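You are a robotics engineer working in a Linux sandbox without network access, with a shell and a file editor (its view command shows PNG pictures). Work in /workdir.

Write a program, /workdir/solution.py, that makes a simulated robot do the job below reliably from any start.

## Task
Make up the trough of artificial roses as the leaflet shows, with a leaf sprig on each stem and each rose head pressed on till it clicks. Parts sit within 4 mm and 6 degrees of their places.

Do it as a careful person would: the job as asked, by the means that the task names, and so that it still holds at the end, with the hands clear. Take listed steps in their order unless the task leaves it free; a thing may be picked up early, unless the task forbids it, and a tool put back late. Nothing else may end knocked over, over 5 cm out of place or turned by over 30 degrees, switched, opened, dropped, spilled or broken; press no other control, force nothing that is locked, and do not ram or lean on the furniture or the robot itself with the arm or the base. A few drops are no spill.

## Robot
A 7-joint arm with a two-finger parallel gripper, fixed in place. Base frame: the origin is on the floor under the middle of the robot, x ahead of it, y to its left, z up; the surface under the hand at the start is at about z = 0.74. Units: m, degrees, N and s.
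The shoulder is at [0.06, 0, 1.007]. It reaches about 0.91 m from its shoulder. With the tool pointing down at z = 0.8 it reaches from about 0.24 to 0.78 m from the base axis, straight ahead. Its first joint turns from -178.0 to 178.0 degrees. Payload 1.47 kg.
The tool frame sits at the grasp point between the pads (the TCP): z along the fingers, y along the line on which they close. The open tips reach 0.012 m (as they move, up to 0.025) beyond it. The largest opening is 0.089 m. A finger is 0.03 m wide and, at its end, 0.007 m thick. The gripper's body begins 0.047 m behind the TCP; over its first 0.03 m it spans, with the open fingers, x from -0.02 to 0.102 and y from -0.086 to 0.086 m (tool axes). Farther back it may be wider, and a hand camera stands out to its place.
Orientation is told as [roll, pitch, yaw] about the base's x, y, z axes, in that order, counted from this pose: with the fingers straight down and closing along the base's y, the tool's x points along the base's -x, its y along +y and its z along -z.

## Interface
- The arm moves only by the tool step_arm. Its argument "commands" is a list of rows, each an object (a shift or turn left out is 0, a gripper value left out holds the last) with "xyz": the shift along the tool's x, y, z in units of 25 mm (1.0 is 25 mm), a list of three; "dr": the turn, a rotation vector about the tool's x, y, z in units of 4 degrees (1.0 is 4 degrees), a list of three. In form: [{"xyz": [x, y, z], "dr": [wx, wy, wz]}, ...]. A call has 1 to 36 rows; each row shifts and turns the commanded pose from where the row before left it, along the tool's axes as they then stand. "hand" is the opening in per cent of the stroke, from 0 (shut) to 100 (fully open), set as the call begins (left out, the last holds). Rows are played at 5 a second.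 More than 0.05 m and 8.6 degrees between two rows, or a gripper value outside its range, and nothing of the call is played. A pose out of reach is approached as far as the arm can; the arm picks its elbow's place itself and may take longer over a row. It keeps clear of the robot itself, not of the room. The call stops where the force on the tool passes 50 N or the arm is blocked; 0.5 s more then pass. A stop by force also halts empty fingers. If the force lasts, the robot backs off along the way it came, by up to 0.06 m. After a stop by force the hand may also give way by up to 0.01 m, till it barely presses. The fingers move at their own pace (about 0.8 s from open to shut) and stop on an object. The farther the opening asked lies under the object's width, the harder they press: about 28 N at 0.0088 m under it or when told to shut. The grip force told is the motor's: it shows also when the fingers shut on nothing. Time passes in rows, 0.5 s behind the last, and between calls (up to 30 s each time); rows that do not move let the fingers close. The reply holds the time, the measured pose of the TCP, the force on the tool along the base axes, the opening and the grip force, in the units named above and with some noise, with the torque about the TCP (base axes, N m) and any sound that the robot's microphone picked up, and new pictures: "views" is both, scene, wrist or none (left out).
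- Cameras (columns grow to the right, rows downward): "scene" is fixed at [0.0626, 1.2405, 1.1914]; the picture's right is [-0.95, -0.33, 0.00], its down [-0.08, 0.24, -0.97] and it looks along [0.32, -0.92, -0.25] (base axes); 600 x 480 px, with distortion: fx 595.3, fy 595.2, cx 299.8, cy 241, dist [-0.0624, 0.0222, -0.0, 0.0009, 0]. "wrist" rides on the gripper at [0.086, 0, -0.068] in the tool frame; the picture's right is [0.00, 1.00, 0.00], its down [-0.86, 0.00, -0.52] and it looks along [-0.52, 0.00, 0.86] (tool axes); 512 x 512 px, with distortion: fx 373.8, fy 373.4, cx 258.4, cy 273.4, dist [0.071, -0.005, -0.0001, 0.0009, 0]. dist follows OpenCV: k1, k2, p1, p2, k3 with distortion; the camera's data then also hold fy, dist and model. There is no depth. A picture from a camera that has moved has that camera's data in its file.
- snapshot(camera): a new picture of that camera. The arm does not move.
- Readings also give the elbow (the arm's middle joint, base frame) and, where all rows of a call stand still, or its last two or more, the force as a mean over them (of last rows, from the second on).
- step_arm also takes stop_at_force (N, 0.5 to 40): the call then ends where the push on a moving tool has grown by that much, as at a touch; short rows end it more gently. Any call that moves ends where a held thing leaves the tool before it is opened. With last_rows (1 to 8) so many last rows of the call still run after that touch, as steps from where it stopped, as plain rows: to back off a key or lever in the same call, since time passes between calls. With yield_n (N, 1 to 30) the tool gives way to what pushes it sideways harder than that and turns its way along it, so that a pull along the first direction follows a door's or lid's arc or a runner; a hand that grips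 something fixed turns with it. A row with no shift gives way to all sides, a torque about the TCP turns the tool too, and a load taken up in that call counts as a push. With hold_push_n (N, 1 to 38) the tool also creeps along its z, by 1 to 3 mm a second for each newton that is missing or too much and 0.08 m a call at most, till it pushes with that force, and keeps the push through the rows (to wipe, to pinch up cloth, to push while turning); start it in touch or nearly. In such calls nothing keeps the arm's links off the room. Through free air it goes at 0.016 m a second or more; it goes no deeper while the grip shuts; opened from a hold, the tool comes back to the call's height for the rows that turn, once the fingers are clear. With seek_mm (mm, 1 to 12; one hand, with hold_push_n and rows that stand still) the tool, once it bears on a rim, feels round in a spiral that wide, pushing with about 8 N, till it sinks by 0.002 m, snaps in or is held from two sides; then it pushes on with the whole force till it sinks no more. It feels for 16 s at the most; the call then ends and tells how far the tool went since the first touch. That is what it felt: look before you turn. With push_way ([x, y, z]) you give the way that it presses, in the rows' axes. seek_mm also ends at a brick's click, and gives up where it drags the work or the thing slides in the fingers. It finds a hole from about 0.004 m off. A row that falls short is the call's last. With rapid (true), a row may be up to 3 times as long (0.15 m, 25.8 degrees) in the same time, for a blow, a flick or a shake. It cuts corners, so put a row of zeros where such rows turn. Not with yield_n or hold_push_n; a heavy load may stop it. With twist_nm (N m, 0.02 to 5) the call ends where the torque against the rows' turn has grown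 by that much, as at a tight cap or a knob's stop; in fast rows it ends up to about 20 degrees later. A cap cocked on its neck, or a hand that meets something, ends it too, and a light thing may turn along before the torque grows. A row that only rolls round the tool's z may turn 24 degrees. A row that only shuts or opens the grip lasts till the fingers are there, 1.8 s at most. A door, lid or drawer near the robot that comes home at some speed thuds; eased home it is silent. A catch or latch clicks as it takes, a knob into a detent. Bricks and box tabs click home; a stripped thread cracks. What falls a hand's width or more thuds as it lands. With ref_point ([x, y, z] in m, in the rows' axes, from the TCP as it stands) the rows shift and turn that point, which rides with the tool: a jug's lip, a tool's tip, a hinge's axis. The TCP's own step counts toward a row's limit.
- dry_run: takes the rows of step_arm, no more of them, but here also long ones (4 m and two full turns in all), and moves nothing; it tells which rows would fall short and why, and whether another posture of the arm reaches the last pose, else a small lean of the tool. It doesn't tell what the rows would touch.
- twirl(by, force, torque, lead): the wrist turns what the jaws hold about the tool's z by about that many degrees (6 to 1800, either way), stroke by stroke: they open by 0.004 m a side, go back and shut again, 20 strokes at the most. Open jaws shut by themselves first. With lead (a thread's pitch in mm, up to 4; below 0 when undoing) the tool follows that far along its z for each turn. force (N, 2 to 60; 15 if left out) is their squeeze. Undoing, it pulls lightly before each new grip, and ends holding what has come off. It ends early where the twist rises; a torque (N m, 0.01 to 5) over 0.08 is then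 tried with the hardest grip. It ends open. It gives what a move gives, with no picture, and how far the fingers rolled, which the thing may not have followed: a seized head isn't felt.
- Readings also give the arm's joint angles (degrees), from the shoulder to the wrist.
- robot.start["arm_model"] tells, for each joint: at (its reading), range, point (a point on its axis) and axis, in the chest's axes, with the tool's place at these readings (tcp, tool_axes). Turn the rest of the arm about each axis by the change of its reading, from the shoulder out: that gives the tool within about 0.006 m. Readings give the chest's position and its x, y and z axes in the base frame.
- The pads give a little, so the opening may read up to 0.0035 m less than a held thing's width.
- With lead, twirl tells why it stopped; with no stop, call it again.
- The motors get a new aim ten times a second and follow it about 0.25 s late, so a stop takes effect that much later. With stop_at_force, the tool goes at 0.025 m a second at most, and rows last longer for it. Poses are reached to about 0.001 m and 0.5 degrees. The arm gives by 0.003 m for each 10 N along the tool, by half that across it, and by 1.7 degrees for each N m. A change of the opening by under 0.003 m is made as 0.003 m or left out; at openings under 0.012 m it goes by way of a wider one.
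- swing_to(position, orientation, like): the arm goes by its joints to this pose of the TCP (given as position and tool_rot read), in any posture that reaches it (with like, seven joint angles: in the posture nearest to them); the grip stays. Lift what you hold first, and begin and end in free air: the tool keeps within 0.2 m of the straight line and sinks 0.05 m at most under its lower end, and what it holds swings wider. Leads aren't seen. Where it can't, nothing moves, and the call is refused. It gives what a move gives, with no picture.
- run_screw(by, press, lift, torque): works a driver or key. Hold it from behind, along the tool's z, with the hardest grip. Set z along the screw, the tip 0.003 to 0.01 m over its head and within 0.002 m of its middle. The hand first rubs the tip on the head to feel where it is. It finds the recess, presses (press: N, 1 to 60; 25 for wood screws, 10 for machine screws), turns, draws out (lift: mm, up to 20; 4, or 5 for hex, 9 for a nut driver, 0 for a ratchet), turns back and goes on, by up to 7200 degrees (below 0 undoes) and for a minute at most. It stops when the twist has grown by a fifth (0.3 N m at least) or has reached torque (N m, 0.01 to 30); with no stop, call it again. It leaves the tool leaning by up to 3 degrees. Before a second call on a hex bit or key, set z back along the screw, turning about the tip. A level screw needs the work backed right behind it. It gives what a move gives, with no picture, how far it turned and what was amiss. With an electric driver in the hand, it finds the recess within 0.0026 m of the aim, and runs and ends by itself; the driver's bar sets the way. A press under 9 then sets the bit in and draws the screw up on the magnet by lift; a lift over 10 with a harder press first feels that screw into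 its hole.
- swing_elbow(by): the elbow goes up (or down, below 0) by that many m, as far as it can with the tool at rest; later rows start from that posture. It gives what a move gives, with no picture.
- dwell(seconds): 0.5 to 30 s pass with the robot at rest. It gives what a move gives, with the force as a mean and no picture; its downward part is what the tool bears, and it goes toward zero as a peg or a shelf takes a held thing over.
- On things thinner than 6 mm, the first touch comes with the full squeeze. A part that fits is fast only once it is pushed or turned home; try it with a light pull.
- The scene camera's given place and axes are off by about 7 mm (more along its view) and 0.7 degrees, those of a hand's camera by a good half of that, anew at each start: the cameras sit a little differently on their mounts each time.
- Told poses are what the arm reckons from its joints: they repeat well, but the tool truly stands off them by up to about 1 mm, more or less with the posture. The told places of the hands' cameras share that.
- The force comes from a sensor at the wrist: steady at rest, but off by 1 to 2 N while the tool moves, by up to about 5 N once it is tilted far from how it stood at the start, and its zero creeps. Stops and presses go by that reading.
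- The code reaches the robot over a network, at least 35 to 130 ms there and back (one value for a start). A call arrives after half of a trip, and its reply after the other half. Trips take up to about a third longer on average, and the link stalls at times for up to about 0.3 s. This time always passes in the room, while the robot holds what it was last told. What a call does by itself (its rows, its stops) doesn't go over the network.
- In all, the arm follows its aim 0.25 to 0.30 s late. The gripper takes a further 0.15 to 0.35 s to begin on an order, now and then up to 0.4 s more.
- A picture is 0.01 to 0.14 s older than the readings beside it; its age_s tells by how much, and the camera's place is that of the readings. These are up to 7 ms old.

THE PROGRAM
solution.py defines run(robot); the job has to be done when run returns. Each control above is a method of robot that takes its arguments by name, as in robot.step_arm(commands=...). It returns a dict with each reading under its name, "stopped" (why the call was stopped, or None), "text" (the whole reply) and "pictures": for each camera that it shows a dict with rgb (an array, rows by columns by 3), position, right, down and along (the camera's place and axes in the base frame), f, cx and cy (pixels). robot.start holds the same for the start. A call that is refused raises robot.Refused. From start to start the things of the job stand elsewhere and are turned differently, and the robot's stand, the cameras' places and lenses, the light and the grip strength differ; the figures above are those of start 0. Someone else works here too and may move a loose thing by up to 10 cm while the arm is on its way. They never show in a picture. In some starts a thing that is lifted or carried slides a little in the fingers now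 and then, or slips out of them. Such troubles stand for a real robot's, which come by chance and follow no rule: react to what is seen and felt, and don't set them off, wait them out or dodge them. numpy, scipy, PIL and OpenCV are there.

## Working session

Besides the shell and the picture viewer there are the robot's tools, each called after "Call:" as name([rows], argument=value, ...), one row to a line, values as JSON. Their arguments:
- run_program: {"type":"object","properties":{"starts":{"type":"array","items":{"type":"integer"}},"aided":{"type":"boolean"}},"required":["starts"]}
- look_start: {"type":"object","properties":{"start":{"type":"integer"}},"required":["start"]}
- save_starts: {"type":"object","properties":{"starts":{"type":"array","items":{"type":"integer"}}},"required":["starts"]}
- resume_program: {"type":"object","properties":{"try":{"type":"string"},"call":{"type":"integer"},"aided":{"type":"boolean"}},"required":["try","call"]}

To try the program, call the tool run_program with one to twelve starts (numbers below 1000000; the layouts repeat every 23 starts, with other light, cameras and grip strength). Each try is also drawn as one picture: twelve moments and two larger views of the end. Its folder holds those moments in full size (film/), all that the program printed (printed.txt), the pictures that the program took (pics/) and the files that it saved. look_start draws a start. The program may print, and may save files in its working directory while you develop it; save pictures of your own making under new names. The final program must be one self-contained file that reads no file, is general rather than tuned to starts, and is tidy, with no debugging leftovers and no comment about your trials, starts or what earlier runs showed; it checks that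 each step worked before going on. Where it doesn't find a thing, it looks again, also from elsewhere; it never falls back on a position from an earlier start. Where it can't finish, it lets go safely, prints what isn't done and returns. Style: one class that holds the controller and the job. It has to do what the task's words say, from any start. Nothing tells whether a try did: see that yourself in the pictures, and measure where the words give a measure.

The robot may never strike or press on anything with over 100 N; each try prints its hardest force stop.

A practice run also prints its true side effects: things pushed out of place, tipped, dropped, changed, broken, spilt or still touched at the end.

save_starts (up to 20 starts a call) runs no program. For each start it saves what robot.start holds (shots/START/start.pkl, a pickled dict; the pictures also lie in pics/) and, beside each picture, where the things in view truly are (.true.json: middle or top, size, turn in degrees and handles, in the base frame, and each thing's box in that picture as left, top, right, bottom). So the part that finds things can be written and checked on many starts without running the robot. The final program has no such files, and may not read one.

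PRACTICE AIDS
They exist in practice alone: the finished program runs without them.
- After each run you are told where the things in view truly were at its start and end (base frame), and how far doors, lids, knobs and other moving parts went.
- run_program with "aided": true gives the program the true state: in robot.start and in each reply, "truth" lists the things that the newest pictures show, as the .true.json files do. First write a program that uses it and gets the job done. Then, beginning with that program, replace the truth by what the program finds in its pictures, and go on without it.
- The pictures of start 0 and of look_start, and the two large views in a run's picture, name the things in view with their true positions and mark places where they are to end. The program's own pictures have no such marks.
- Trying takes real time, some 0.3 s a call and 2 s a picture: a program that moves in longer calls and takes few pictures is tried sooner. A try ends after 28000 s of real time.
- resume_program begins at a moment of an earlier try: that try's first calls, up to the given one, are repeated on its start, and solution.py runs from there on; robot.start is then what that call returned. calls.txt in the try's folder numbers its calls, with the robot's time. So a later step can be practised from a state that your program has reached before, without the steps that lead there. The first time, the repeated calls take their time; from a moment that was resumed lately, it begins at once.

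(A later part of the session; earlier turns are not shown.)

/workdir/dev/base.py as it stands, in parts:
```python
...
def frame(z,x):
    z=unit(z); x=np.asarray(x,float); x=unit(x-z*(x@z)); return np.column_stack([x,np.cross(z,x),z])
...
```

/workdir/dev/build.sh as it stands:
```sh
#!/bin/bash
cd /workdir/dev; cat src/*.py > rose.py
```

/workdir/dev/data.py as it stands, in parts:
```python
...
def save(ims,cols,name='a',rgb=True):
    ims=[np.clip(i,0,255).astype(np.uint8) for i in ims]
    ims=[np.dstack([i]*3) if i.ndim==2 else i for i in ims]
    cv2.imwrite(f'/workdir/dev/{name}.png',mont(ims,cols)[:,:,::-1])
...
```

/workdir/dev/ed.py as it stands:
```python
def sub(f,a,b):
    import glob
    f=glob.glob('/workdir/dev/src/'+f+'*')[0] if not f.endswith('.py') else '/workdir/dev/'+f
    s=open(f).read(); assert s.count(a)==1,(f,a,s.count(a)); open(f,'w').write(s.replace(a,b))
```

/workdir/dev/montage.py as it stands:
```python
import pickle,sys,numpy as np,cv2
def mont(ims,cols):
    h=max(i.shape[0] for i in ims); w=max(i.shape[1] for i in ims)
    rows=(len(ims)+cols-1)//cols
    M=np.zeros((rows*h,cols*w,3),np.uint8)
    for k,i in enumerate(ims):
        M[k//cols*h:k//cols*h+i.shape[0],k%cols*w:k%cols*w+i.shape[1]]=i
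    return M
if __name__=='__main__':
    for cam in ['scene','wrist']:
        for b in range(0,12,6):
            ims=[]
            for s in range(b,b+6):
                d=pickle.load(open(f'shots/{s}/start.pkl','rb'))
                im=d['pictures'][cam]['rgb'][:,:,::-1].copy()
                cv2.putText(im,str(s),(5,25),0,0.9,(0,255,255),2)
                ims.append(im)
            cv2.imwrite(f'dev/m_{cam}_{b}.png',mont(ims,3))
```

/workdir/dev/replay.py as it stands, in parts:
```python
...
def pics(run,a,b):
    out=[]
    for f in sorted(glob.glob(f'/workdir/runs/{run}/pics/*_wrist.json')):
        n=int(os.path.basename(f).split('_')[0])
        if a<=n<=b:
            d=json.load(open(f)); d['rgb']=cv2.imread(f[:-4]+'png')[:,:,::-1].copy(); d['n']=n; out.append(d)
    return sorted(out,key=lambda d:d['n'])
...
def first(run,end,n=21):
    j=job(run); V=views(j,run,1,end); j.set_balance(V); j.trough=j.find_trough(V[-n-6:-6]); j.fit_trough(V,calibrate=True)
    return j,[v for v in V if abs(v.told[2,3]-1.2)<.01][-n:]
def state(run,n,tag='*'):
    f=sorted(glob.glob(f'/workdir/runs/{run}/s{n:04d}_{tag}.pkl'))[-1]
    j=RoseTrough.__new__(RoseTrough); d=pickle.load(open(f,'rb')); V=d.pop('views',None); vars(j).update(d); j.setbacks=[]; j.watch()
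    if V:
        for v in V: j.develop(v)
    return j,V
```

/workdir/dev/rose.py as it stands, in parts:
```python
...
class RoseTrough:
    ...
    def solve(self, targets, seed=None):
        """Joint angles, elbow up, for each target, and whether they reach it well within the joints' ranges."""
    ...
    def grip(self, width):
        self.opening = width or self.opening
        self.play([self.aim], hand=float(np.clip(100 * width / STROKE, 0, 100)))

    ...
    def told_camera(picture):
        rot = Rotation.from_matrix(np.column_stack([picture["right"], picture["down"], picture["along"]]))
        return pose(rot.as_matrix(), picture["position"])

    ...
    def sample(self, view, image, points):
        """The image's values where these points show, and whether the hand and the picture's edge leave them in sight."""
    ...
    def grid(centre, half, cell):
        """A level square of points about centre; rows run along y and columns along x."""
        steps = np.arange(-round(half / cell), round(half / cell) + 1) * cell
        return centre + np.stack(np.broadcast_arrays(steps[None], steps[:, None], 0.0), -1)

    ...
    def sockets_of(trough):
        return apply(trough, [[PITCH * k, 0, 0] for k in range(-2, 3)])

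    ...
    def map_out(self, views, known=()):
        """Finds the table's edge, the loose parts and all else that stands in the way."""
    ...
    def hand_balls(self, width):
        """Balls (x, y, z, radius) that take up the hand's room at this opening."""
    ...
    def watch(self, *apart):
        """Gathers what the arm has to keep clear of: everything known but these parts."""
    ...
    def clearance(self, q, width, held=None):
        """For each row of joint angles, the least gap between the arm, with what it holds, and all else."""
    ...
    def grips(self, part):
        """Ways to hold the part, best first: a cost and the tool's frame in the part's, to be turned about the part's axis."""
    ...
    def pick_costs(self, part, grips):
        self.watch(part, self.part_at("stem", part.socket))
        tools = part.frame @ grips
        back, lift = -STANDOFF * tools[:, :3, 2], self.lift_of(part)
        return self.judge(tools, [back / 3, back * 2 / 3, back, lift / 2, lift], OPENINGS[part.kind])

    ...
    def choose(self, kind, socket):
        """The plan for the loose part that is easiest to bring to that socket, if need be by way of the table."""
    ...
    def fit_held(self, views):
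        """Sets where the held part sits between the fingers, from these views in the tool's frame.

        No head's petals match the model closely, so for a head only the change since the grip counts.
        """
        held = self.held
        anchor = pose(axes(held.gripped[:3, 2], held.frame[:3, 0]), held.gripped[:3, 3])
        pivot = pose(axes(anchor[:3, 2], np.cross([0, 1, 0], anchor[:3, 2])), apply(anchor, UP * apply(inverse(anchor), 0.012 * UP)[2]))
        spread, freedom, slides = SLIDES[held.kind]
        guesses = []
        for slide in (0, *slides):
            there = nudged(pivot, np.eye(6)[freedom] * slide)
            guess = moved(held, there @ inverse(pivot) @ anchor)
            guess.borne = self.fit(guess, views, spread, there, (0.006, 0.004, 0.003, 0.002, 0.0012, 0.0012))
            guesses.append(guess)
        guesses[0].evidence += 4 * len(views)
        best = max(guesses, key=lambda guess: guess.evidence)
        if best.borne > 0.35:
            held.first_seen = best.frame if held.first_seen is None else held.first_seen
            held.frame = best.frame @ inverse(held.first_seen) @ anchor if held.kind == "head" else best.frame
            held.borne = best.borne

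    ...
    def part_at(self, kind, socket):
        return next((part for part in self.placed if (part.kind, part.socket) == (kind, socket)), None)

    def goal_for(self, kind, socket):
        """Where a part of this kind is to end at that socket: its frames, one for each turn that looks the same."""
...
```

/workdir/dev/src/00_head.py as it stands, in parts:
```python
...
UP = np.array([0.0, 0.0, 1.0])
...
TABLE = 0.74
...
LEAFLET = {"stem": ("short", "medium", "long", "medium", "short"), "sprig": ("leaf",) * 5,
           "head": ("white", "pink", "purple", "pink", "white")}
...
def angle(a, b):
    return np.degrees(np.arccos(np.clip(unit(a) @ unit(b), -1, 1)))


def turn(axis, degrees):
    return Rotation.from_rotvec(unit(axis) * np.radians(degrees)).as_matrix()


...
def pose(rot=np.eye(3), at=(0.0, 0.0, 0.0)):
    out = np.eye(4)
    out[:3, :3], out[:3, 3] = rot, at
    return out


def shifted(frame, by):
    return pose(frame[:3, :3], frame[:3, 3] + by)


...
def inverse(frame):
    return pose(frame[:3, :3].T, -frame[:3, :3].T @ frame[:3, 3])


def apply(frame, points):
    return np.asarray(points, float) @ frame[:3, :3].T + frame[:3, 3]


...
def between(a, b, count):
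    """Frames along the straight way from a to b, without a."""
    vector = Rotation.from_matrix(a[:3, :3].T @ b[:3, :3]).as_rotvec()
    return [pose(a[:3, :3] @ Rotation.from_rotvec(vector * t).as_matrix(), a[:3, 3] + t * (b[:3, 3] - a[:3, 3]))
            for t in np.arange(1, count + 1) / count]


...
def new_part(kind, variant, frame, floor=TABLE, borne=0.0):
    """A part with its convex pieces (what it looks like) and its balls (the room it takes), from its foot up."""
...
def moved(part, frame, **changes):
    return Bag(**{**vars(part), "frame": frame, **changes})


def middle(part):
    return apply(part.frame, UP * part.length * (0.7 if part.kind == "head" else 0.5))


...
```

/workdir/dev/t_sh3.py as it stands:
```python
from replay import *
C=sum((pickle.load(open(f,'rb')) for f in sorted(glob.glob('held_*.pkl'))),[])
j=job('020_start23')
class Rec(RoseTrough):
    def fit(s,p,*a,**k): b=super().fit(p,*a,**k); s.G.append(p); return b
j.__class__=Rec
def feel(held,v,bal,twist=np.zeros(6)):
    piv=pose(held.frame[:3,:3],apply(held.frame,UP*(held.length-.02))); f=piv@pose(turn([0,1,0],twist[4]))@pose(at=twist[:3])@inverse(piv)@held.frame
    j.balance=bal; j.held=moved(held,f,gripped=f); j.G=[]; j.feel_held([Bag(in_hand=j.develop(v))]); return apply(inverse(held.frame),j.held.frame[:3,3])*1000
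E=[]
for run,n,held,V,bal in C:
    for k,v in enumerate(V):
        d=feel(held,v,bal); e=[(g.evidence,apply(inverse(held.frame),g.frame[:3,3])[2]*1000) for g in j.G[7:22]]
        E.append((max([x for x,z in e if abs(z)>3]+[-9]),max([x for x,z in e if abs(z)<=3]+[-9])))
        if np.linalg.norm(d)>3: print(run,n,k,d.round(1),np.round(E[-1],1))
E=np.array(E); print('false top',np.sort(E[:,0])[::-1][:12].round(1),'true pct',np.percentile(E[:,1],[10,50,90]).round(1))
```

```bash
cd /workdir/dev; python - <<'E'
from ed import sub
sub('80','''        collars = [moved(stem, stem.frame @ pose(at=UP * by), pieces=stem.pieces[1:]) for by in np.arange(-0.03, 0.013, 0.003)]
        for collar in collars:
            self.fit(collar, views, (0.0003, 0.0003, 0.002, 0.001, 0.001, 0.001), reaches=(0.002, 0.0012, 0.0008))
        best = max(collars, key=lambda collar: collar.evidence)
        shift = apply(inverse(stem.frame), best.frame[:3, 3])[2]
        return shift if best.evidence > 3 * len(views) and abs(shift) > 0.003 else 0.0
''','''        found = [(5 * len(views), 0.0)]
        for by in np.arange(-0.03, 0.013, 0.003):
            collar = moved(stem, stem.frame @ pose(at=UP * by), pieces=stem.pieces[1:])
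            self.fit(collar, views, (0.0003, 0.0003, 0.002, 0.001, 0.001, 0.001), reaches=(0.002, 0.0012, 0.0008))
            shift = apply(inverse(stem.frame), collar.frame[:3, 3])[2]
            found.append((collar.evidence, shift) if abs(shift) > 0.003 else (collar.evidence + 4 * len(views), 0.0))
        return max(found)[1]
''')
sub('80','if -0.005 < short < min(0.6 * depth, 0.012):','if -0.005 < short < {"stem": 0.022, "sprig": 0.012, "head": 0.007}[held.kind]:')
E
./build.sh; cat >> t_sh3.py <<'E'
for tw in ((0,0,.015,0,0,0),(0,0,0,0,10,0),(0,0,0,0,-18,0)):
    R=np.array([feel(h,V[k],b,np.array(tw,float)) for run,n,h,V,b in C if n not in(109,640) for k in (0,4)])
    print(tw,'ok',np.mean(np.linalg.norm(R,axis=1)<4).round(2),'|x|>3',np.mean(abs(R[:,0])>3).round(2))
E
python -W ignore t_sh3.py
```

```text
020_start24 640 0 [ -7.6  -0.6 -17.3] [8.3 0. ]
020_start29 281 5 [18.9  0.   1.1] [0 0]
false top [8.3 5.5 5.3 4.7 4.3 3.7 3.6 3.2 3.  2.8 2.5 2.4] true pct [0.  4.6 6.7]
(0, 0, 0.015, 0, 0, 0) ok 0.42 |x|>3 0.16
(0, 0, 0, 0, 10, 0) ok 0.78 |x|>3 0.22
(0, 0, 0, 0, -18, 0) ok 0.86 |x|>3 0.33
```

```bash
cd /workdir/dev; python - <<'E'
from ed import sub
sub('00','4, (-0.08, 0.08, -0.2, 0.2, -0.35, 0.35)),','4, np.arange(-0.45, 0.46, 0.06)),')
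E
./build.sh; sed -i 's/^for tw in .*/for tw in ((0,0,0,0,3,0),(0,0,0,0,-3,0),(0,0,0,0,-6,0),(0,0,0,0,10,0),(0,0,0,0,-18,0)):/' t_sh3.py; sed -i 's/j.G\[7:22\]/j.G[17:32]/' t_sh3.py; python -W ignore t_sh3.py
```

```text
020_start24 640 0 [ -7.6  -0.6 -17.3] [8.3 0. ]
020_start29 281 5 [21.8 -0.   1.5] [0 0]
false top [8.3 5.5 5.3 4.7 4.3 3.7 3.6 3.2 3.  2.8 2.5 2.4] true pct [0.  4.6 6.7]
(0, 0, 0, 0, 3, 0) ok 0.59 |x|>3 0.57
(0, 0, 0, 0, -3, 0) ok 0.92 |x|>3 0.12
(0, 0, 0, 0, -6, 0) ok 0.78 |x|>3 0.28
(0, 0, 0, 0, 10, 0) ok 0.87 |x|>3 0.17
(0, 0, 0, 0, -18, 0) ok 0.88 |x|>3 0.13
```

```bash
cd /workdir/dev; for f in 1.5 0; do sed "s/guesses\[0\].evidence += 4 \* len(views)/guesses[0].evidence += $f * len(views)/" rose.py > /tmp/r$f.py; mkdir -p /tmp/f$f; cp /tmp/r$f.py /tmp/f$f/rose.py; cp replay.py data.py montage.py t_sh3.py /tmp/f$f/; ln -sf /workdir/dev/held_*.pkl /tmp/f$f/; (cd /tmp/f$f; python -W ignore t_sh3.py > out.txt 2>&1) & done; wait; for f in 1.5 0; do echo favour $f; grep -v 'false top' /tmp/f$f/out.txt | cut -c1-60; done
```

```text
favour 1.5
020_start24 109 0 [-4.  -0.5 -0. ] [0.  5.7]
020_start24 600 0 [-5.3 -0.6 -0. ] [0.  6.1]
020_start24 640 0 [ -7.6  -0.6 -17.3] [8.3 0. ]
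020_start24 640 2 [-14.5   0.5   0.6] [0 0]
020_start27 229 2 [-4.3 -0.1 -0. ] [-1.4 12.6]
020_start28 265 0 [-7.3  0.2  0. ] [ 0.  11.8]
020_start28 265 1 [-5.5  0.1 -0.1] [ 0.  10.2]
020_start28 265 2 [-4.3 -0.1 -0.1] [ 0.  11.1]
020_start28 265 4 [-4.8 -0.2 -0.1] [ 0.  11.2]
020_start29 281 0 [-9.7  0.1  0.3] [0 0]
020_start29 281 5 [21.8 -0.   1.5] [0 0]
(0, 0, 0, 0, 3, 0) ok 0.71 |x|>3 0.43
(0, 0, 0, 0, -3, 0) ok 0.88 |x|>3 0.14
(0, 0, 0, 0, -6, 0) ok 0.78 |x|>3 0.28
(0, 0, 0, 0, 10, 0) ok 0.88 |x|>3 0.16
(0, 0, 0, 0, -18, 0) ok 0.88 |x|>3 0.13
favour 0
020_start24 109 0 [-4.  -0.5 -0. ] [0.  5.7]
020_start24 600 0 [-5.3 -0.6 -0. ] [0.  6.1]
020_start24 640 0 [ -7.6  -0.6 -17.3] [8.3 0. ]
020_start24 640 2 [-14.5   0.5   0.6] [0 0]
020_start24 640 4 [-5.7  0.6  0.1] [0 0]
020_start25 232 4 [-3.4 -0.4 -0.1] [0.  6.1]
020_start27 229 2 [-4.3 -0.1 -0. ] [-1.4 12.6]
020_start27 271 1 [4.  0.1 0.1] [0 0]
020_start28 140 0 [-5.9  0.1 -0. ] [0.  4.5]
020_start28 265 0 [-7.3  0.2  0. ] [ 0.  11.8]
020_start28 265 1 [-5.5  0.1 -0.1] [ 0.  10.2]
020_start28 265 2 [-4.3 -0.1 -0.1] [ 0.  11.1]
020_start28 265 3 [-4.4  0.  -0.1] [ 0.  11.5]
020_start28 265 4 [-4.8 -0.2 -0.1] [ 0.  11.2]
020_start28 265 5 [-6.2  0.1 -0.1] [0.  9.7]
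020_start29 185 0 [-4.3 -0.1  0. ] [0.  4.4]
020_start29 281 0 [-9.7  0.1  0.3] [0 0]
020_start29 281 3 [-10.9   0.2   0.4] [0 0]
020_start29 281 5 [21.8 -0.   1.5] [0 0]
020_start31 268 0 [-10.7   0.    0.4] [0 0]
018_start0 197 3 [3.8 0.3 0.1] [0.  2.2]
018_start0 374 0 [-3.2  0.2  0. ] [0.  3.1]
(0, 0, 0, 0, 3, 0) ok 0.82 |x|>3 0.25
(0, 0, 0, 0, -3, 0) ok 0.86 |x|>3 0.2
(0, 0, 0, 0, -6, 0) ok 0.78 |x|>3 0.28
(0, 0, 0, 0, 10, 0) ok 0.88 |x|>3 0.16
(0, 0, 0, 0, -18, 0) ok 0.88 |x|>3 0.13
```

```bash
cd /workdir/dev; python - <<'E'
from ed import sub
sub('80','''        steps = sorted(((x, y) for x in range(-3, 4) for y in range(-2, 3)), key=lambda step: np.hypot(step[0], 1.4 * step[1]))
        for x, y in [steps[0], *steps[1 + held.misses % 24:][:4]]:
''','''        narrow = 2.4 if held.kind == "stem" else 1.4
        steps = sorted(((x, y) for x in range(-5, 6) for y in range(-2, 3)), key=lambda step: np.hypot(step[0], narrow * step[1]))
        for x, y in [steps[0], *steps[1 + held.misses:][:4]]:
''')
E
./build.sh; cat > t_la.py <<'E'
from replay import *
run='020_start29'; j,V=first(run,93,27); j.map_out(V)
j.loose=[]; 
for kind in LEAFLET:
  for k in range(5):
    if kind!='head' or k in(0,4,1):
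        p=new_part(kind,LEAFLET[kind][k],j.goal_for(kind,k).frames[0]); p.socket=k; j.placed.append(p)
p=pics(run,792,792)[0]; j.tool=j.aim=j.told_camera(p)@inverse(j.mount); q,ok=j.solve(j.tool); j.q=q[0]; j.width=.041
print(j.tool.round(3),j.q.round(),ok, j.sockets_of(j.trough).round(3))
k=np.argmin(np.linalg.norm(j.sockets_of(j.trough)[:,:2]-j.tool[:2,3],axis=1)); g=j.goal_for('head',k); print(k)
j.placed=[p for p in j.placed if (p.kind,p.socket)!=('head',k)]
j.held=new_part('head','pink',inverse(j.tool)@shifted(g.frames[0],UP*g.rise)); j.watch()
point=apply(g.frames[0],UP*.012); eye=j.tool@j.mount; home=j.aim
distance = max(0.165, apply(inverse(eye), point)[2] + 0.015)
for across, down in ((-0.045, -0.015), (0, -0.06), (0.045, -0.015)):
    for back, up in ((0, 0), (0, 0.03), (0.04, 0), (0.04, 0.05), (-0.03, 0.02), (-0.03, 0.06), (0, 0.08)):
        t = shifted(home, point - apply(eye, [across, down, distance + back]) + UP * up)
        q,r=j.solve(between(home,t,10),j.q); print(across,back,up,r.all(),(j.clearance(q,j.width,j.held).min()*1000).round(1),q[-1].round())
E
python -W ignore t_la.py
```

```text
[[-0.271 -0.151  0.951  0.261]
 [ 0.037 -0.989 -0.146  0.311]
 [ 0.962 -0.004  0.273  0.996]
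 [ 0.     0.     0.     1.   ]] [100.  13.   0. 143. -79. 112. 157.] [ True] [[0.287 0.24  0.81 ]
 [0.279 0.309 0.81 ]
 [0.272 0.379 0.81 ]
 [0.264 0.448 0.81 ]
 [0.257 0.518 0.81 ]]
1
-0.045 0 0 False 7.9 [111.  31.   0. 140. -63. 110. 172.]
-0.045 0 0.03 True 12.2 [111.  25.   0. 142. -64. 112. 169.]
-0.045 0.04 0 True 14.4 [117.  31.   0. 137. -58. 113. 170.]
-0.045 0.04 0.05 True 19.3 [117.  21.   0. 140. -60. 116. 164.]
-0.045 -0.03 0.02 False 5.4 [106.  28.   0. 143. -67. 109. 172.]
-0.045 -0.03 0.06 True 9.6 [107.  19.   0. 146. -69. 112. 166.]
-0.045 0 0.08 True 20.0 [112.  15.   0. 145. -66. 115. 162.]
0 0 0 False -12.6 [109.  43.   0. 127. -65. 110. 171.]
0 0 0.03 True -1.7 [109.  38.   0. 130. -66. 111. 169.]
0 0.04 0 True -2.1 [114.  43.   0. 125. -61. 112. 169.]
0 0.04 0.05 True 15.4 [115.  34.   0. 129. -62. 115. 164.]
0 -0.03 0.02 False -15.2 [105.  40.   0. 131. -69. 109. 172.]
0 -0.03 0.06 True -10.3 [105.  32.   0. 135. -70. 111. 168.]
0 0 0.08 True 12.9 [110.  28.   0. 134. -67. 114. 164.]
0.045 0 0 True -6.4 [105.  38.   0. 125. -72. 112. 163.]
0.045 0 0.03 True -9.9 [105.  33.   0. 127. -73. 113. 160.]
0.045 0.04 0 True 5.9 [110.  38.   0. 122. -68. 115. 161.]
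0.045 0.04 0.05 True 19.6 [111.  30.   0. 125. -70. 117. 156.]
0.045 -0.03 0.02 True -8.3 [101.  35.   0. 128. -75. 111. 163.]
0.045 -0.03 0.06 True -2.4 [102.  28.   0. 131. -77. 112. 159.]
0.045 0 0.08 True 20.0 [106.  24.   0. 130. -75. 115. 155.]
```

```bash
cd /workdir/runs; python - <<'E'
import glob,re
for f in sorted(glob.glob('01[3-9]_start*/log.txt')):
    cur=None
    def flush():
        if cur and (cur['th']>=40): print(f[:11],cur['n'],cur['name'],'sock',cur['s'],'cost',cur['c'],'th',cur['th'],' '.join(cur['ev'])[:90])
    for l in open(f):
        m=re.search(r'^(\d+) .*PLAN (\w+ \w+) socket (\w+) .*cost ([\d.]+) theta (\d+)',l)
        if m: flush(); cur=dict(n=m[1],name=m[2],s=m[3],c=m[4],th=int(m[5]),ev=[])
        elif cur:
            if 'slide short' in l: cur['ev'].append(l.split('short')[1].split()[0].split('.')[0])
            elif 'press' in l: cur['ev'].append('P'+l.split('press')[1].split()[0][0]) if ' press ' in l else 0
            elif 'PRINT' in l and len(cur['ev'])<14: cur['ev'].append('!'+l.split('PRINT')[1].replace('setback: the','').strip()[-60:].split('@')[0][-18:] if 0 else '!'+l.split('PRINT')[1].split('@')[0].strip()[-16:])
            elif 'CHECK True' in l and 'OK' not in cur['ev']: cur['ev'].append('OK')
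    flush()
E
```

```text
014_start20 1331 leaf sprig sock None cost 20.1 th 50 
014_start6/ 668 pink head sock 3 cost 13.1 th 105 11 11 1 PT OK
014_start7/ 696 pink head sock 3 cost 5.6 th 50 1 PT OK
015_start1/ 1405 pink head sock None cost 21.3 th 140 ! it was set down
015_start1/ 1492 pink head sock 3 cost 4.5 th 60 2 PT OK
015_start10 833 white head sock 4 cost 3.1 th 40 4 PT OK
015_start2/ 957 pink head sock None cost 19.8 th 120 ! it was set down
015_start2/ 1056 pink head sock 3 cost 4.3 th 40 5 PT OK
019_start18 1142 pink head sock None cost 21.5 th 130 ! it was set down !head is in sight !head is in sight !head is in sight !head is in sight 
019_start18 2123 short stem sock 4 cost 10.9 th 50 ! is no clear way !n; nothing moved !n; nothing moved !n; nothing moved 0 OK
019_start18 2178 leaf sprig sock 4 cost 12.3 th 90 !ed where it lies
019_start18 2313 leaf sprig sock 4 cost 12.5 th 90 !ed where it lies
019_start18 2459 leaf sprig sock 4 cost 12.8 th 90 !rig was let fall
019_start18 2644 white head sock 4 cost 3.2 th 40 14 14 14 14 14 14 14 14 14 14 14 14 14 13 14
019_start19 1952 white head sock 4 cost 9.5 th 50 !ger where it was !ed where it lies !ed where it lies
019_start19 2185 white head sock 4 cost 10.5 th 60 !ed where it lies
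019_start19 3663 white head sock 4 cost 9.0 th 50 !ed where it lies !ed where it lies OK !stem at socket 3 !prig at socket 3 !head at socket
019_start22 297 medium stem sock 3 cost 11.0 th 90 !ger where it was !ger where it was !ger where it was !ger where it was !ger where it was 
019_start30 582 short stem sock 4 cost 17.3 th 90 33 35 8 OK
019_start30 1161 leaf sprig sock 3 cost 7.8 th 50 0 OK 1
019_start30 1223 leaf sprig sock 2 cost 11.5 th 60 !ed where it lies
019_start30 1360 leaf sprig sock 2 cost 10.5 th 50 !ed where it lies
019_start30 2027 leaf sprig sock 2 cost 9.8 th 60 !ed where it lies
019_start30 2288 white head sock None cost 21.4 th 120 ! it was set down
019_start30 2916 pink head sock 1 cost 5.1 th 50 !ead was let fall
019_start30 3011 pink head sock None cost 20.0 th 120 !to the pink head
019_start30 3077 pink head sock None cost 19.3 th 120 !from the fingers
019_start30 3165 pink head sock None cost 20.1 th 120 !from the fingers
019_start30 3231 pink head sock None cost 19.4 th 120 !from the fingers ! is no clear way
019_start30 3296 pink head sock None cost 19.3 th 120 !to the pink head
019_start30 3383 pink head sock None cost 20.1 th 120 !from the fingers
019_start30 3450 pink head sock None cost 19.8 th 120 !to the pink head
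019_start30 3538 pink head sock None cost 20.8 th 120 !from the fingers
019_start30 3605 pink head sock None cost 19.4 th 120 !to the pink head
019_start30 3692 pink head sock None cost 20.7 th 120 ! it was set down
019_start30 4174 leaf sprig sock None cost 13.5 th 60 !ed where it lies
019_start30 4459 pink head sock None cost 27.1 th 150 ! it was set down !head is in sight !head is in sight !head is in sight !head is in sight 
019_start32 1394 pink head sock None cost 21.1 th 130 ! it was set down
019_start37 193 short stem sock 4 cost 11.3 th 60 0 OK
019_start37 663 leaf sprig sock None cost 24.2 th 90 ! it was set down
019_start37 1925 pink head sock None cost 20.0 th 120 ! it was set down
```

```bash
cd /workdir/dev; cat t_map.py | head -30; python - <<'E'
from ed import sub
sub('75','for back, up in ((0, 0), (0, 0.03), (0.04, 0), (0.04, 0.05)):','for back, up in ((0, 0), (0, 0.03), (0.04, 0), (0.04, 0.05), (0, 0.08), (0.07, 0.09)):')
E
./build.sh; for s in 18 19 21 22 30 32 37; do echo $s $(grep -E "in sight|can't be" ../runs/019_start$s/log.txt | awk '{k=$6" "$7" "$8" "$9; if(k!=p) printf "%s:%s; ",$1,k; p=k}' | cut -c1-330); done
```

```text
from replay import *
import re
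def truth(run):
    s=int(run.split('start')[1])%23; T={}
    for f in glob.glob(f'/workdir/shots/{s}/pics/*.true.json'):
        for t in json.load(open(f))['things']: T[(t['name'],tuple(t['centre']))]=t
    return list(T.values())
def remap(run,n,verbose=False):
    j=RoseTrough.__new__(RoseTrough); d=pickle.load(open(f'/workdir/runs/{run}/s{n:04d}_map.pkl','rb')); V=d.pop('views'); vars(j).update(d)
    for v in V: j.develop(v)
    f=f'/tmp/c_{run}_{n}.npy'
    if not os.path.exists(f): np.save(f,j.surfaces(V))
    C=np.load(f); j.surfaces=lambda v:C
    if verbose:
        o=j.sprig_along
        def sa(v,b):
            p=o(v,b); print('  seed',len(v),b[:3,3].round(3),b[:3,0].round(2),middle(p).round(3),'b%.2f'%p.borne,round(angle(p.frame[:3,2],UP))); return p
        j.sprig_along=sa
    j.map_out(V); return j,V
if __name__=='__main__':
    for n in sys.argv[2:]:
        t=time.time(); j,V=remap(sys.argv[1],int(n),len(sys.argv)==3)
        print(n,'%.0fs'%(time.time()-t),[(p.kind[:2],*(100*middle(p)).round().astype(int).tolist(),round(p.borne,2),round(angle(p.frame[:3,2],UP))) for p in j.loose if p.kind!='head'])
18 207:short stem can't be; 1301:pink head is in; 2187:leaf sprig can't be; 2844:pink head is in;
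19 1755:white head can't be; 3325:white head is in; 3381:white head can't be;
21 1164:white head is in; 2379:medium stem can't be; 3315:white head is in;
22 1147:white head is in; 2260:medium stem is in; 3247:white head is in;
30 330:short stem can't be; 1233:leaf sprig can't be; 2670:white head can't be; 3958:leaf sprig can't be; 4619:pink head is in;
32 213:short stem can't be;
37 952:white head is in;
```

```bash
cd /workdir/dev; cat > t_cases.py <<'E'
from replay import *
def last(run,n,tag): return max(k for k in (int(os.path.basename(f)[1:5]) for f in glob.glob(f'/workdir/runs/{run}/s*_{tag}.pkl')) if k<=n)
def crop(j,V,c,half=.09,size=256,k=0):
    c=np.array(c,float); v=sorted((v for v in V if j.sample(v,v.grey,c)[1]),key=lambda v:np.linalg.norm((v.frame[:3,3]-c)[:2]))[k]
    P=j.grid(c,half,2*half/size); im=j.sample(v,v.rgb,P)[0]*j.balance; im=(255*np.clip(im/np.percentile(im,99.5),0,1)**.7).astype(np.uint8)
    return np.ascontiguousarray(im[::-1][:size,:size])
GRIP=[(18,207,'stem'),(18,2187,'sprig'),(19,1755,'head'),(21,2379,'stem'),(30,330,'stem'),(30,1233,'sprig'),(30,2670,'head'),(30,3958,'sprig'),(32,213,'stem')]
if __name__=='__main__':
  ims=[]
  for s,n,kind in GRIP:
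    run=f'019_start{s}'; j,_=state(run,last(run,n,'choose'),'choose'); _,V=state(run,last(run,n,'map'),'map')
    k=next(k for k in (0,4,1,3,2) if not j.part_at(kind,k) and (kind=='stem' or j.part_at('stem',k))); P=[p for p in j.loose if (p.kind,p.variant)==(kind,LEAFLET[kind][k])]
    t=time.time()
    try: pl=j.choose(kind,k); r='%s cost %.1f th %.0f'%(pl.goal.socket,pl.cost,angle(pl.grip[:3,2],-UP))
    except RuntimeError as e: r='NONE'
    p=P[0]; print(s,n,kind,len(P),middle(p).round(3),'tilt %.0f b%.2f'%(angle(p.frame[:3,2],UP),p.borne),r,'%.0fs'%(time.time()-t),flush=True)
    im=crop(j,V,middle(p),.11); o=j.scenery[np.abs(j.scenery-middle(p))[:,:2].max(1)<.11]; o=o[o[:,2]<.80]
    for x,y in (o-middle(p))[:,:2]/.22*256: cv2.circle(im,(int(128+x),int(128-y)),0,(255,0,0))
    ims.append(im)
  save(ims,5)
E
python -W ignore t_cases.py
```

```text
18 207 stem 1 [0.23  0.369 0.747] tilt 88 b1.00 None cost 29.1 th 75 26s
18 2187 sprig 1 [0.358 0.19  0.751] tilt 114 b0.77 NONE 4s
19 1755 head 1 [0.619 0.228 0.763] tilt 63 b0.78 NONE 21s
21 2379 stem 1 [0.357 0.593 0.759] tilt 102 b0.95 None cost 23.5 th 90 30s
30 330 stem 1 [0.332 0.656 0.746] tilt 88 b0.99 NONE 33s
30 1233 sprig 1 [0.527 0.538 0.752] tilt 115 b0.96 NONE 4s
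30 2670 head 1 [0.134 0.479 0.761] tilt 66 b0.85 NONE 19s
30 3958 sprig 1 [0.526 0.538 0.753] tilt 118 b0.95 NONE 3s
32 213 stem 1 [0.581 0.488 0.748] tilt 87 b0.97 NONE 32s
```

View /workdir/dev/a.png

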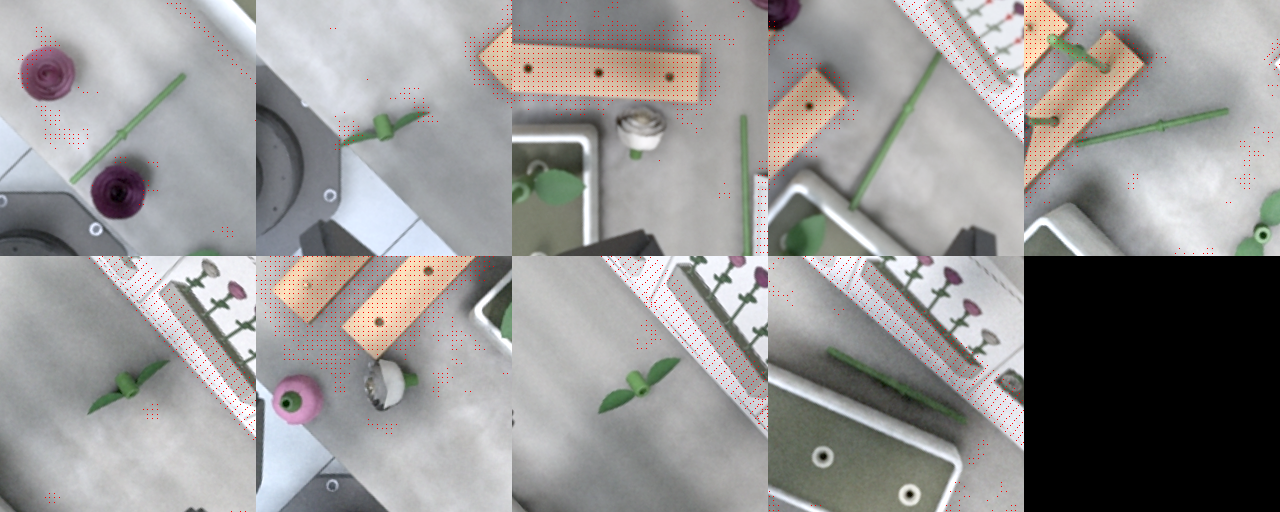

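```bash
cd /workdir/dev
cat > t_why.py <<'E'
from t_cases import *
spins=np.array([pose(turn(UP,a)) for a in range(0,360,15)])
for s,n,kind in [GRIP[int(i)] for i in sys.argv[1:]]:
    run=f'019_start{s}'; j,_=state(run,last(run,n,'choose'),'choose')
    k=next(k for k in (0,4,1,3,2) if not j.part_at(kind,k) and (kind=='stem' or j.part_at('stem',k))); p=[p for p in j.loose if (p.kind,p.variant)==(kind,LEAFLET[kind][k])][0]
    sc=j.scenery
    for name,S in (('all',sc),('low gone',sc[sc[:,2]>.757]),('none',sc[:1]-9)):
        j.scenery=S; ok=[]
        for c,g in j.grips(p):
            T=p.frame@spins@g; m=T[:,2,2]<-.3
            if m.any() and np.isfinite(j.pick_costs(p,(spins@g)[m])[0]).any(): ok.append((round(angle(g[:3,2],-UP)),round(1000*g[2,3])))
        print(s,n,kind,name,len(ok),sorted(Counter(a for a,b in ok).items()),flush=True)
E
(python -W ignore t_why.py 1 2 4 5 > o1.txt 2>&1 & python -W ignore t_why.py 0 6 8 > o2.txt 2>&1; wait); cat o1.txt o2.txt
```

```text
18 2187 sprig all 6 [(90, 2), (105, 2), (120, 2)]
18 2187 sprig low gone 6 [(90, 2), (105, 2), (120, 2)]
18 2187 sprig none 6 [(90, 2), (105, 2), (120, 2)]
19 1755 head all 0 []
19 1755 head low gone 0 []
19 1755 head none 20 [(30, 4), (40, 5), (50, 6), (60, 2), (105, 2), (120, 1)]
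30 330 stem all 0 []
30 330 stem low gone 0 []
30 330 stem none 0 []
30 1233 sprig all 6 [(90, 2), (105, 2), (120, 2)]
30 1233 sprig low gone 6 [(90, 2), (105, 2), (120, 2)]
30 1233 sprig none 6 [(90, 2), (105, 2), (120, 2)]
18 207 stem all 2 [(75, 2)]
18 207 stem low gone 2 [(75, 2)]
18 207 stem none 3 [(75, 2), (90, 1)]
30 2670 head all 0 []
30 2670 head low gone 1 [(75, 1)]
30 2670 head none 90 [(10, 2), (20, 9), (30, 15), (40, 16), (50, 16), (60, 16), (75, 12), (90, 4)]
32 213 stem all 0 []
32 213 stem low gone 0 []
32 213 stem none 0 []
```

```bash
cd /workdir/dev; cat > t_why2.py <<'E'
from t_cases import *
spins=np.array([pose(turn(UP,a)) for a in range(0,360,5)])
for s,n,kind in [GRIP[int(i)] for i in sys.argv[1:]]:
    run=f'019_start{s}'; j,_=state(run,last(run,n,'choose'),'choose')
    k=next(k for k in (0,4,1,3,2) if not j.part_at(kind,k)); p=[p for p in j.loose if (p.kind,p.variant)==(kind,LEAFLET[kind][k])][0]
    print(s,p.frame[:3,3].round(4),apply(p.frame,UP*p.length).round(4)); j.watch(p)
    for c,g in j.grips(p):
        if abs(g[2,2])<.01 and abs(g[0,3])>.018 and abs(g[1,3])<1e-6 and c%1<.31 and c>=10:
            T=p.frame@spins@g; i=T[:,2,2].argmin(); q,r=j.solve(T[i]); b=j.hand_balls(.02); C=apply(T[i],b[:,:3]); d,nn=j.obstacles.query(C); d-=b[:,3]; w=d.argmin()
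            print(' h%.0f c%.1f'%(g[2,3]*1e3,c),r[0],q[0,[3,6]].round(),'table %.1f'%(1000*(C[:,2]-b[:,3]-TABLE).min()),'obs %.1f'%(1000*d[w]),b[w].round(3),j.obstacles.data[nn[w]].round(2))
E
python -W ignore t_why2.py 4 0 | cut -c1-130
```

```text
30 [0.2663 0.6412 0.7432] [0.398  0.6704 0.7485]
 h117 c10.0 False [  20. -127.] table 3.2 obs 1.2 [ 0.089  0.    -0.074  0.028] [0.26 0.66 0.84]
 h106 c10.0 False [  30. -126.] table 1.7 obs -7.2 [ 0.089  0.    -0.074  0.028] [0.26 0.66 0.84]
 h84 c10.0 True [  32. -124.] table 0.9 obs -12.8 [ 0.089  0.    -0.074  0.028] [0.26 0.66 0.84]
 h53 c10.0 True [  51. -122.] table -0.8 obs -15.1 [ 0.     0.046 -0.07   0.018] [0.3  0.7  0.84]
 h117 c10.3 False [20. 53.] table 3.2 obs 14.3 [0.015 0.017 0.025 0.   ] [0.41 0.64 0.75]
 h84 c10.3 True [33. 56.] table 0.9 obs -1.6 [ 0.     0.    -0.18   0.054] [0.31 0.7  0.93]
 h106 c10.3 False [30. 54.] table 1.7 obs 11.4 [ 0.     0.    -0.18   0.054] [0.31 0.7  0.93]
 h53 c10.3 True [51. 58.] table -0.8 obs -16.7 [-0.052  0.    -0.105  0.03 ] [0.26 0.66 0.87]
 h95 c11.0 False [  21. -125.] table 2.3 obs -12.4 [ 0.089  0.    -0.074  0.028] [0.26 0.66 0.84]
 h64 c11.0 True [  46. -122.] table 0.1 obs -10.1 [ 0.     0.016 -0.105  0.042] [0.3  0.7  0.87]
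 h42 c11.0 True [  55. -121.] table -0.8 obs -15.8 [ 0.089  0.    -0.074  0.028] [0.22 0.62 0.84]
 h20 c11.0 True [  62. -119.] table -2.1 obs -31.9 [ 0.     0.01  -0.14   0.044] [0.26 0.66 0.9 ]
 h95 c11.3 False [20. 55.] table 2.3 obs 4.6 [ 0.     0.    -0.18   0.054] [0.31 0.7  0.93]
 h42 c11.3 True [55. 59.] table -0.8 obs -12.7 [-0.052  0.    -0.105  0.03 ] [0.26 0.66 0.87]
 h64 c11.3 True [46. 58.] table 0.1 obs -14.7 [-0.052  0.    -0.105  0.03 ] [0.26 0.66 0.87]
 h20 c11.3 True [62. 61.] table -2.1 obs -31.9 [ 0.    -0.01  -0.14   0.044] [0.26 0.66 0.9 ]
 h53 c12.0 True [  51. -122.] table 0.6 obs -15.8 [ 0.     0.046 -0.07   0.018] [0.3  0.7  0.84]
 h31 c12.0 True [  59. -120.] table -1.2 obs -21.1 [ 0.     0.01  -0.14   0.044] [0.26 0.66 0.9 ]
 h9 c12.0 True [  65. -118.] table -2.1 obs -41.5 [ 0.     0.01  -0.14   0.044] [0.26 0.66 0.9 ]
 h53 c12.3 True [51. 58.] table 0.6 obs -17.0 [-0.052  0.    -0.105  0.03 ] [0.26 0.66 0.87]
 h9 c12.3 True [65. 62.] table -2.1 obs -41.5 [ 0.    -0.01  -0.14   0.044] [0.26 0.66 0.9 ]
 h31 c12.3 True [59. 60.] table -1.2 obs -21.1 [ 0.    -0.01  -0.14   0.044] [0.26 0.66 0.9 ]
 h20 c13.0 True [  62. -119.] table -0.7 obs -31.8 [ 0.     0.01  -0.14   0.044] [0.26 0.66 0.9 ]
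 h20 c13.3 True [62. 61.] table -0.7 obs -31.8 [ 0.    -0.01  -0.14   0.044] [0.26 0.66 0.9 ]
18 [0.2793 0.4159 0.7444] [0.1816 0.3228 0.7489]
 h117 c10.0 True [151.  19.] table 3.9 obs -8.1 [-0.008  0.017  0.001  0.009] [0.2  0.32 0.77]
 h106 c10.0 True [148.  18.] table 2.6 obs -7.3 [-0.008  0.017 -0.013  0.009] [0.21 0.33 0.78]
 h84 c10.0 True [144.  17.] table 1.8 obs -4.4 [-0.008  0.017  0.001  0.009] [0.23 0.34 0.77]
 h53 c10.0 True [138.  16.] table 0.3 obs -2.6 [ 0.089  0.    -0.074  0.028] [0.32 0.45 0.81]
 h117 c10.3 True [ 151. -161.] table 3.9 obs -8.1 [ 0.008 -0.017  0.001  0.009] [0.2  0.32 0.77]
 h84 c10.3 True [ 144. -163.] table 1.8 obs -4.4 [ 0.008 -0.017  0.001  0.009] [0.23 0.34 0.77]
 h106 c10.3 True [ 148. -162.] table 2.6 obs -7.3 [ 0.008 -0.017 -0.013  0.009] [0.21 0.33 0.78]
 h53 c10.3 True [ 138. -164.] table 0.3 obs 14.7 [ 0.008 -0.017  0.001  0.009] [0.25 0.34 0.76]
 h95 c11.0 True [146.  17.] table 3.2 obs -7.4 [-0.008  0.017  0.001  0.009] [0.22 0.33 0.77]
 h64 c11.0 True [140.  16.] table 1.2 obs -1.2 [ 0.089  0.    -0.074  0.028] [0.32 0.43 0.82]
 h42 c11.0 True [136.  15.] table 0.4 obs -4.2 [ 0.089  0.    -0.074  0.028] [0.32 0.45 0.81]
 h20 c11.0 True [132.  15.] table -0.8 obs -2.4 [ 0.089  0.    -0.074  0.028] [0.33 0.46 0.81]
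 h95 c11.3 True [ 146. -163.] table 3.2 obs -7.4 [ 0.008 -0.017  0.001  0.009] [0.22 0.33 0.77]
 h42 c11.3 True [ 136. -165.] table 0.4 obs 21.7 [ 0.008 -0.017  0.001  0.009] [0.25 0.34 0.76]
 h64 c11.3 True [ 140. -164.] table 1.2 obs 7.5 [ 0.008 -0.017  0.001  0.009] [0.23 0.34 0.76]
 h20 c11.3 True [ 132. -165.] table -0.8 obs 23.9 [-0.052  0.    -0.105  0.03 ] [0.32 0.43 0.82]
 h53 c12.0 True [138.  16.] table 1.8 obs -1.3 [ 0.089  0.    -0.074  0.028] [0.32 0.45 0.81]
 h31 c12.0 True [134.  15.] table 0.0 obs -3.5 [ 0.089  0.    -0.074  0.028] [0.32 0.45 0.81]
 h9 c12.0 True [129.  14.] table -0.7 obs -2.2 [ 0.089  0.    -0.074  0.028] [0.34 0.47 0.81]
 h53 c12.3 True [ 138. -164.] table 1.8 obs 15.3 [ 0.008 -0.017  0.001  0.009] [0.25 0.34 0.76]
 h9 c12.3 True [ 129. -166.] table -0.7 obs 17.2 [ 0.     0.028 -0.068  0.026] [0.28 0.46 0.81]
 h31 c12.3 True [ 134. -165.] table 0.0 obs 25.6 [-0.052  0.    -0.105  0.03 ] [0.32 0.43 0.82]
 h20 c13.0 True [131.  15.] table 0.7 obs -0.9 [ 0.089  0.    -0.074  0.028] [0.33 0.46 0.81]
 h20 c13.3 True [ 131. -165.] table 0.7 obs 25.3 [-0.052  0.    -0.105  0.03 ] [0.32 0.43 0.82]
```

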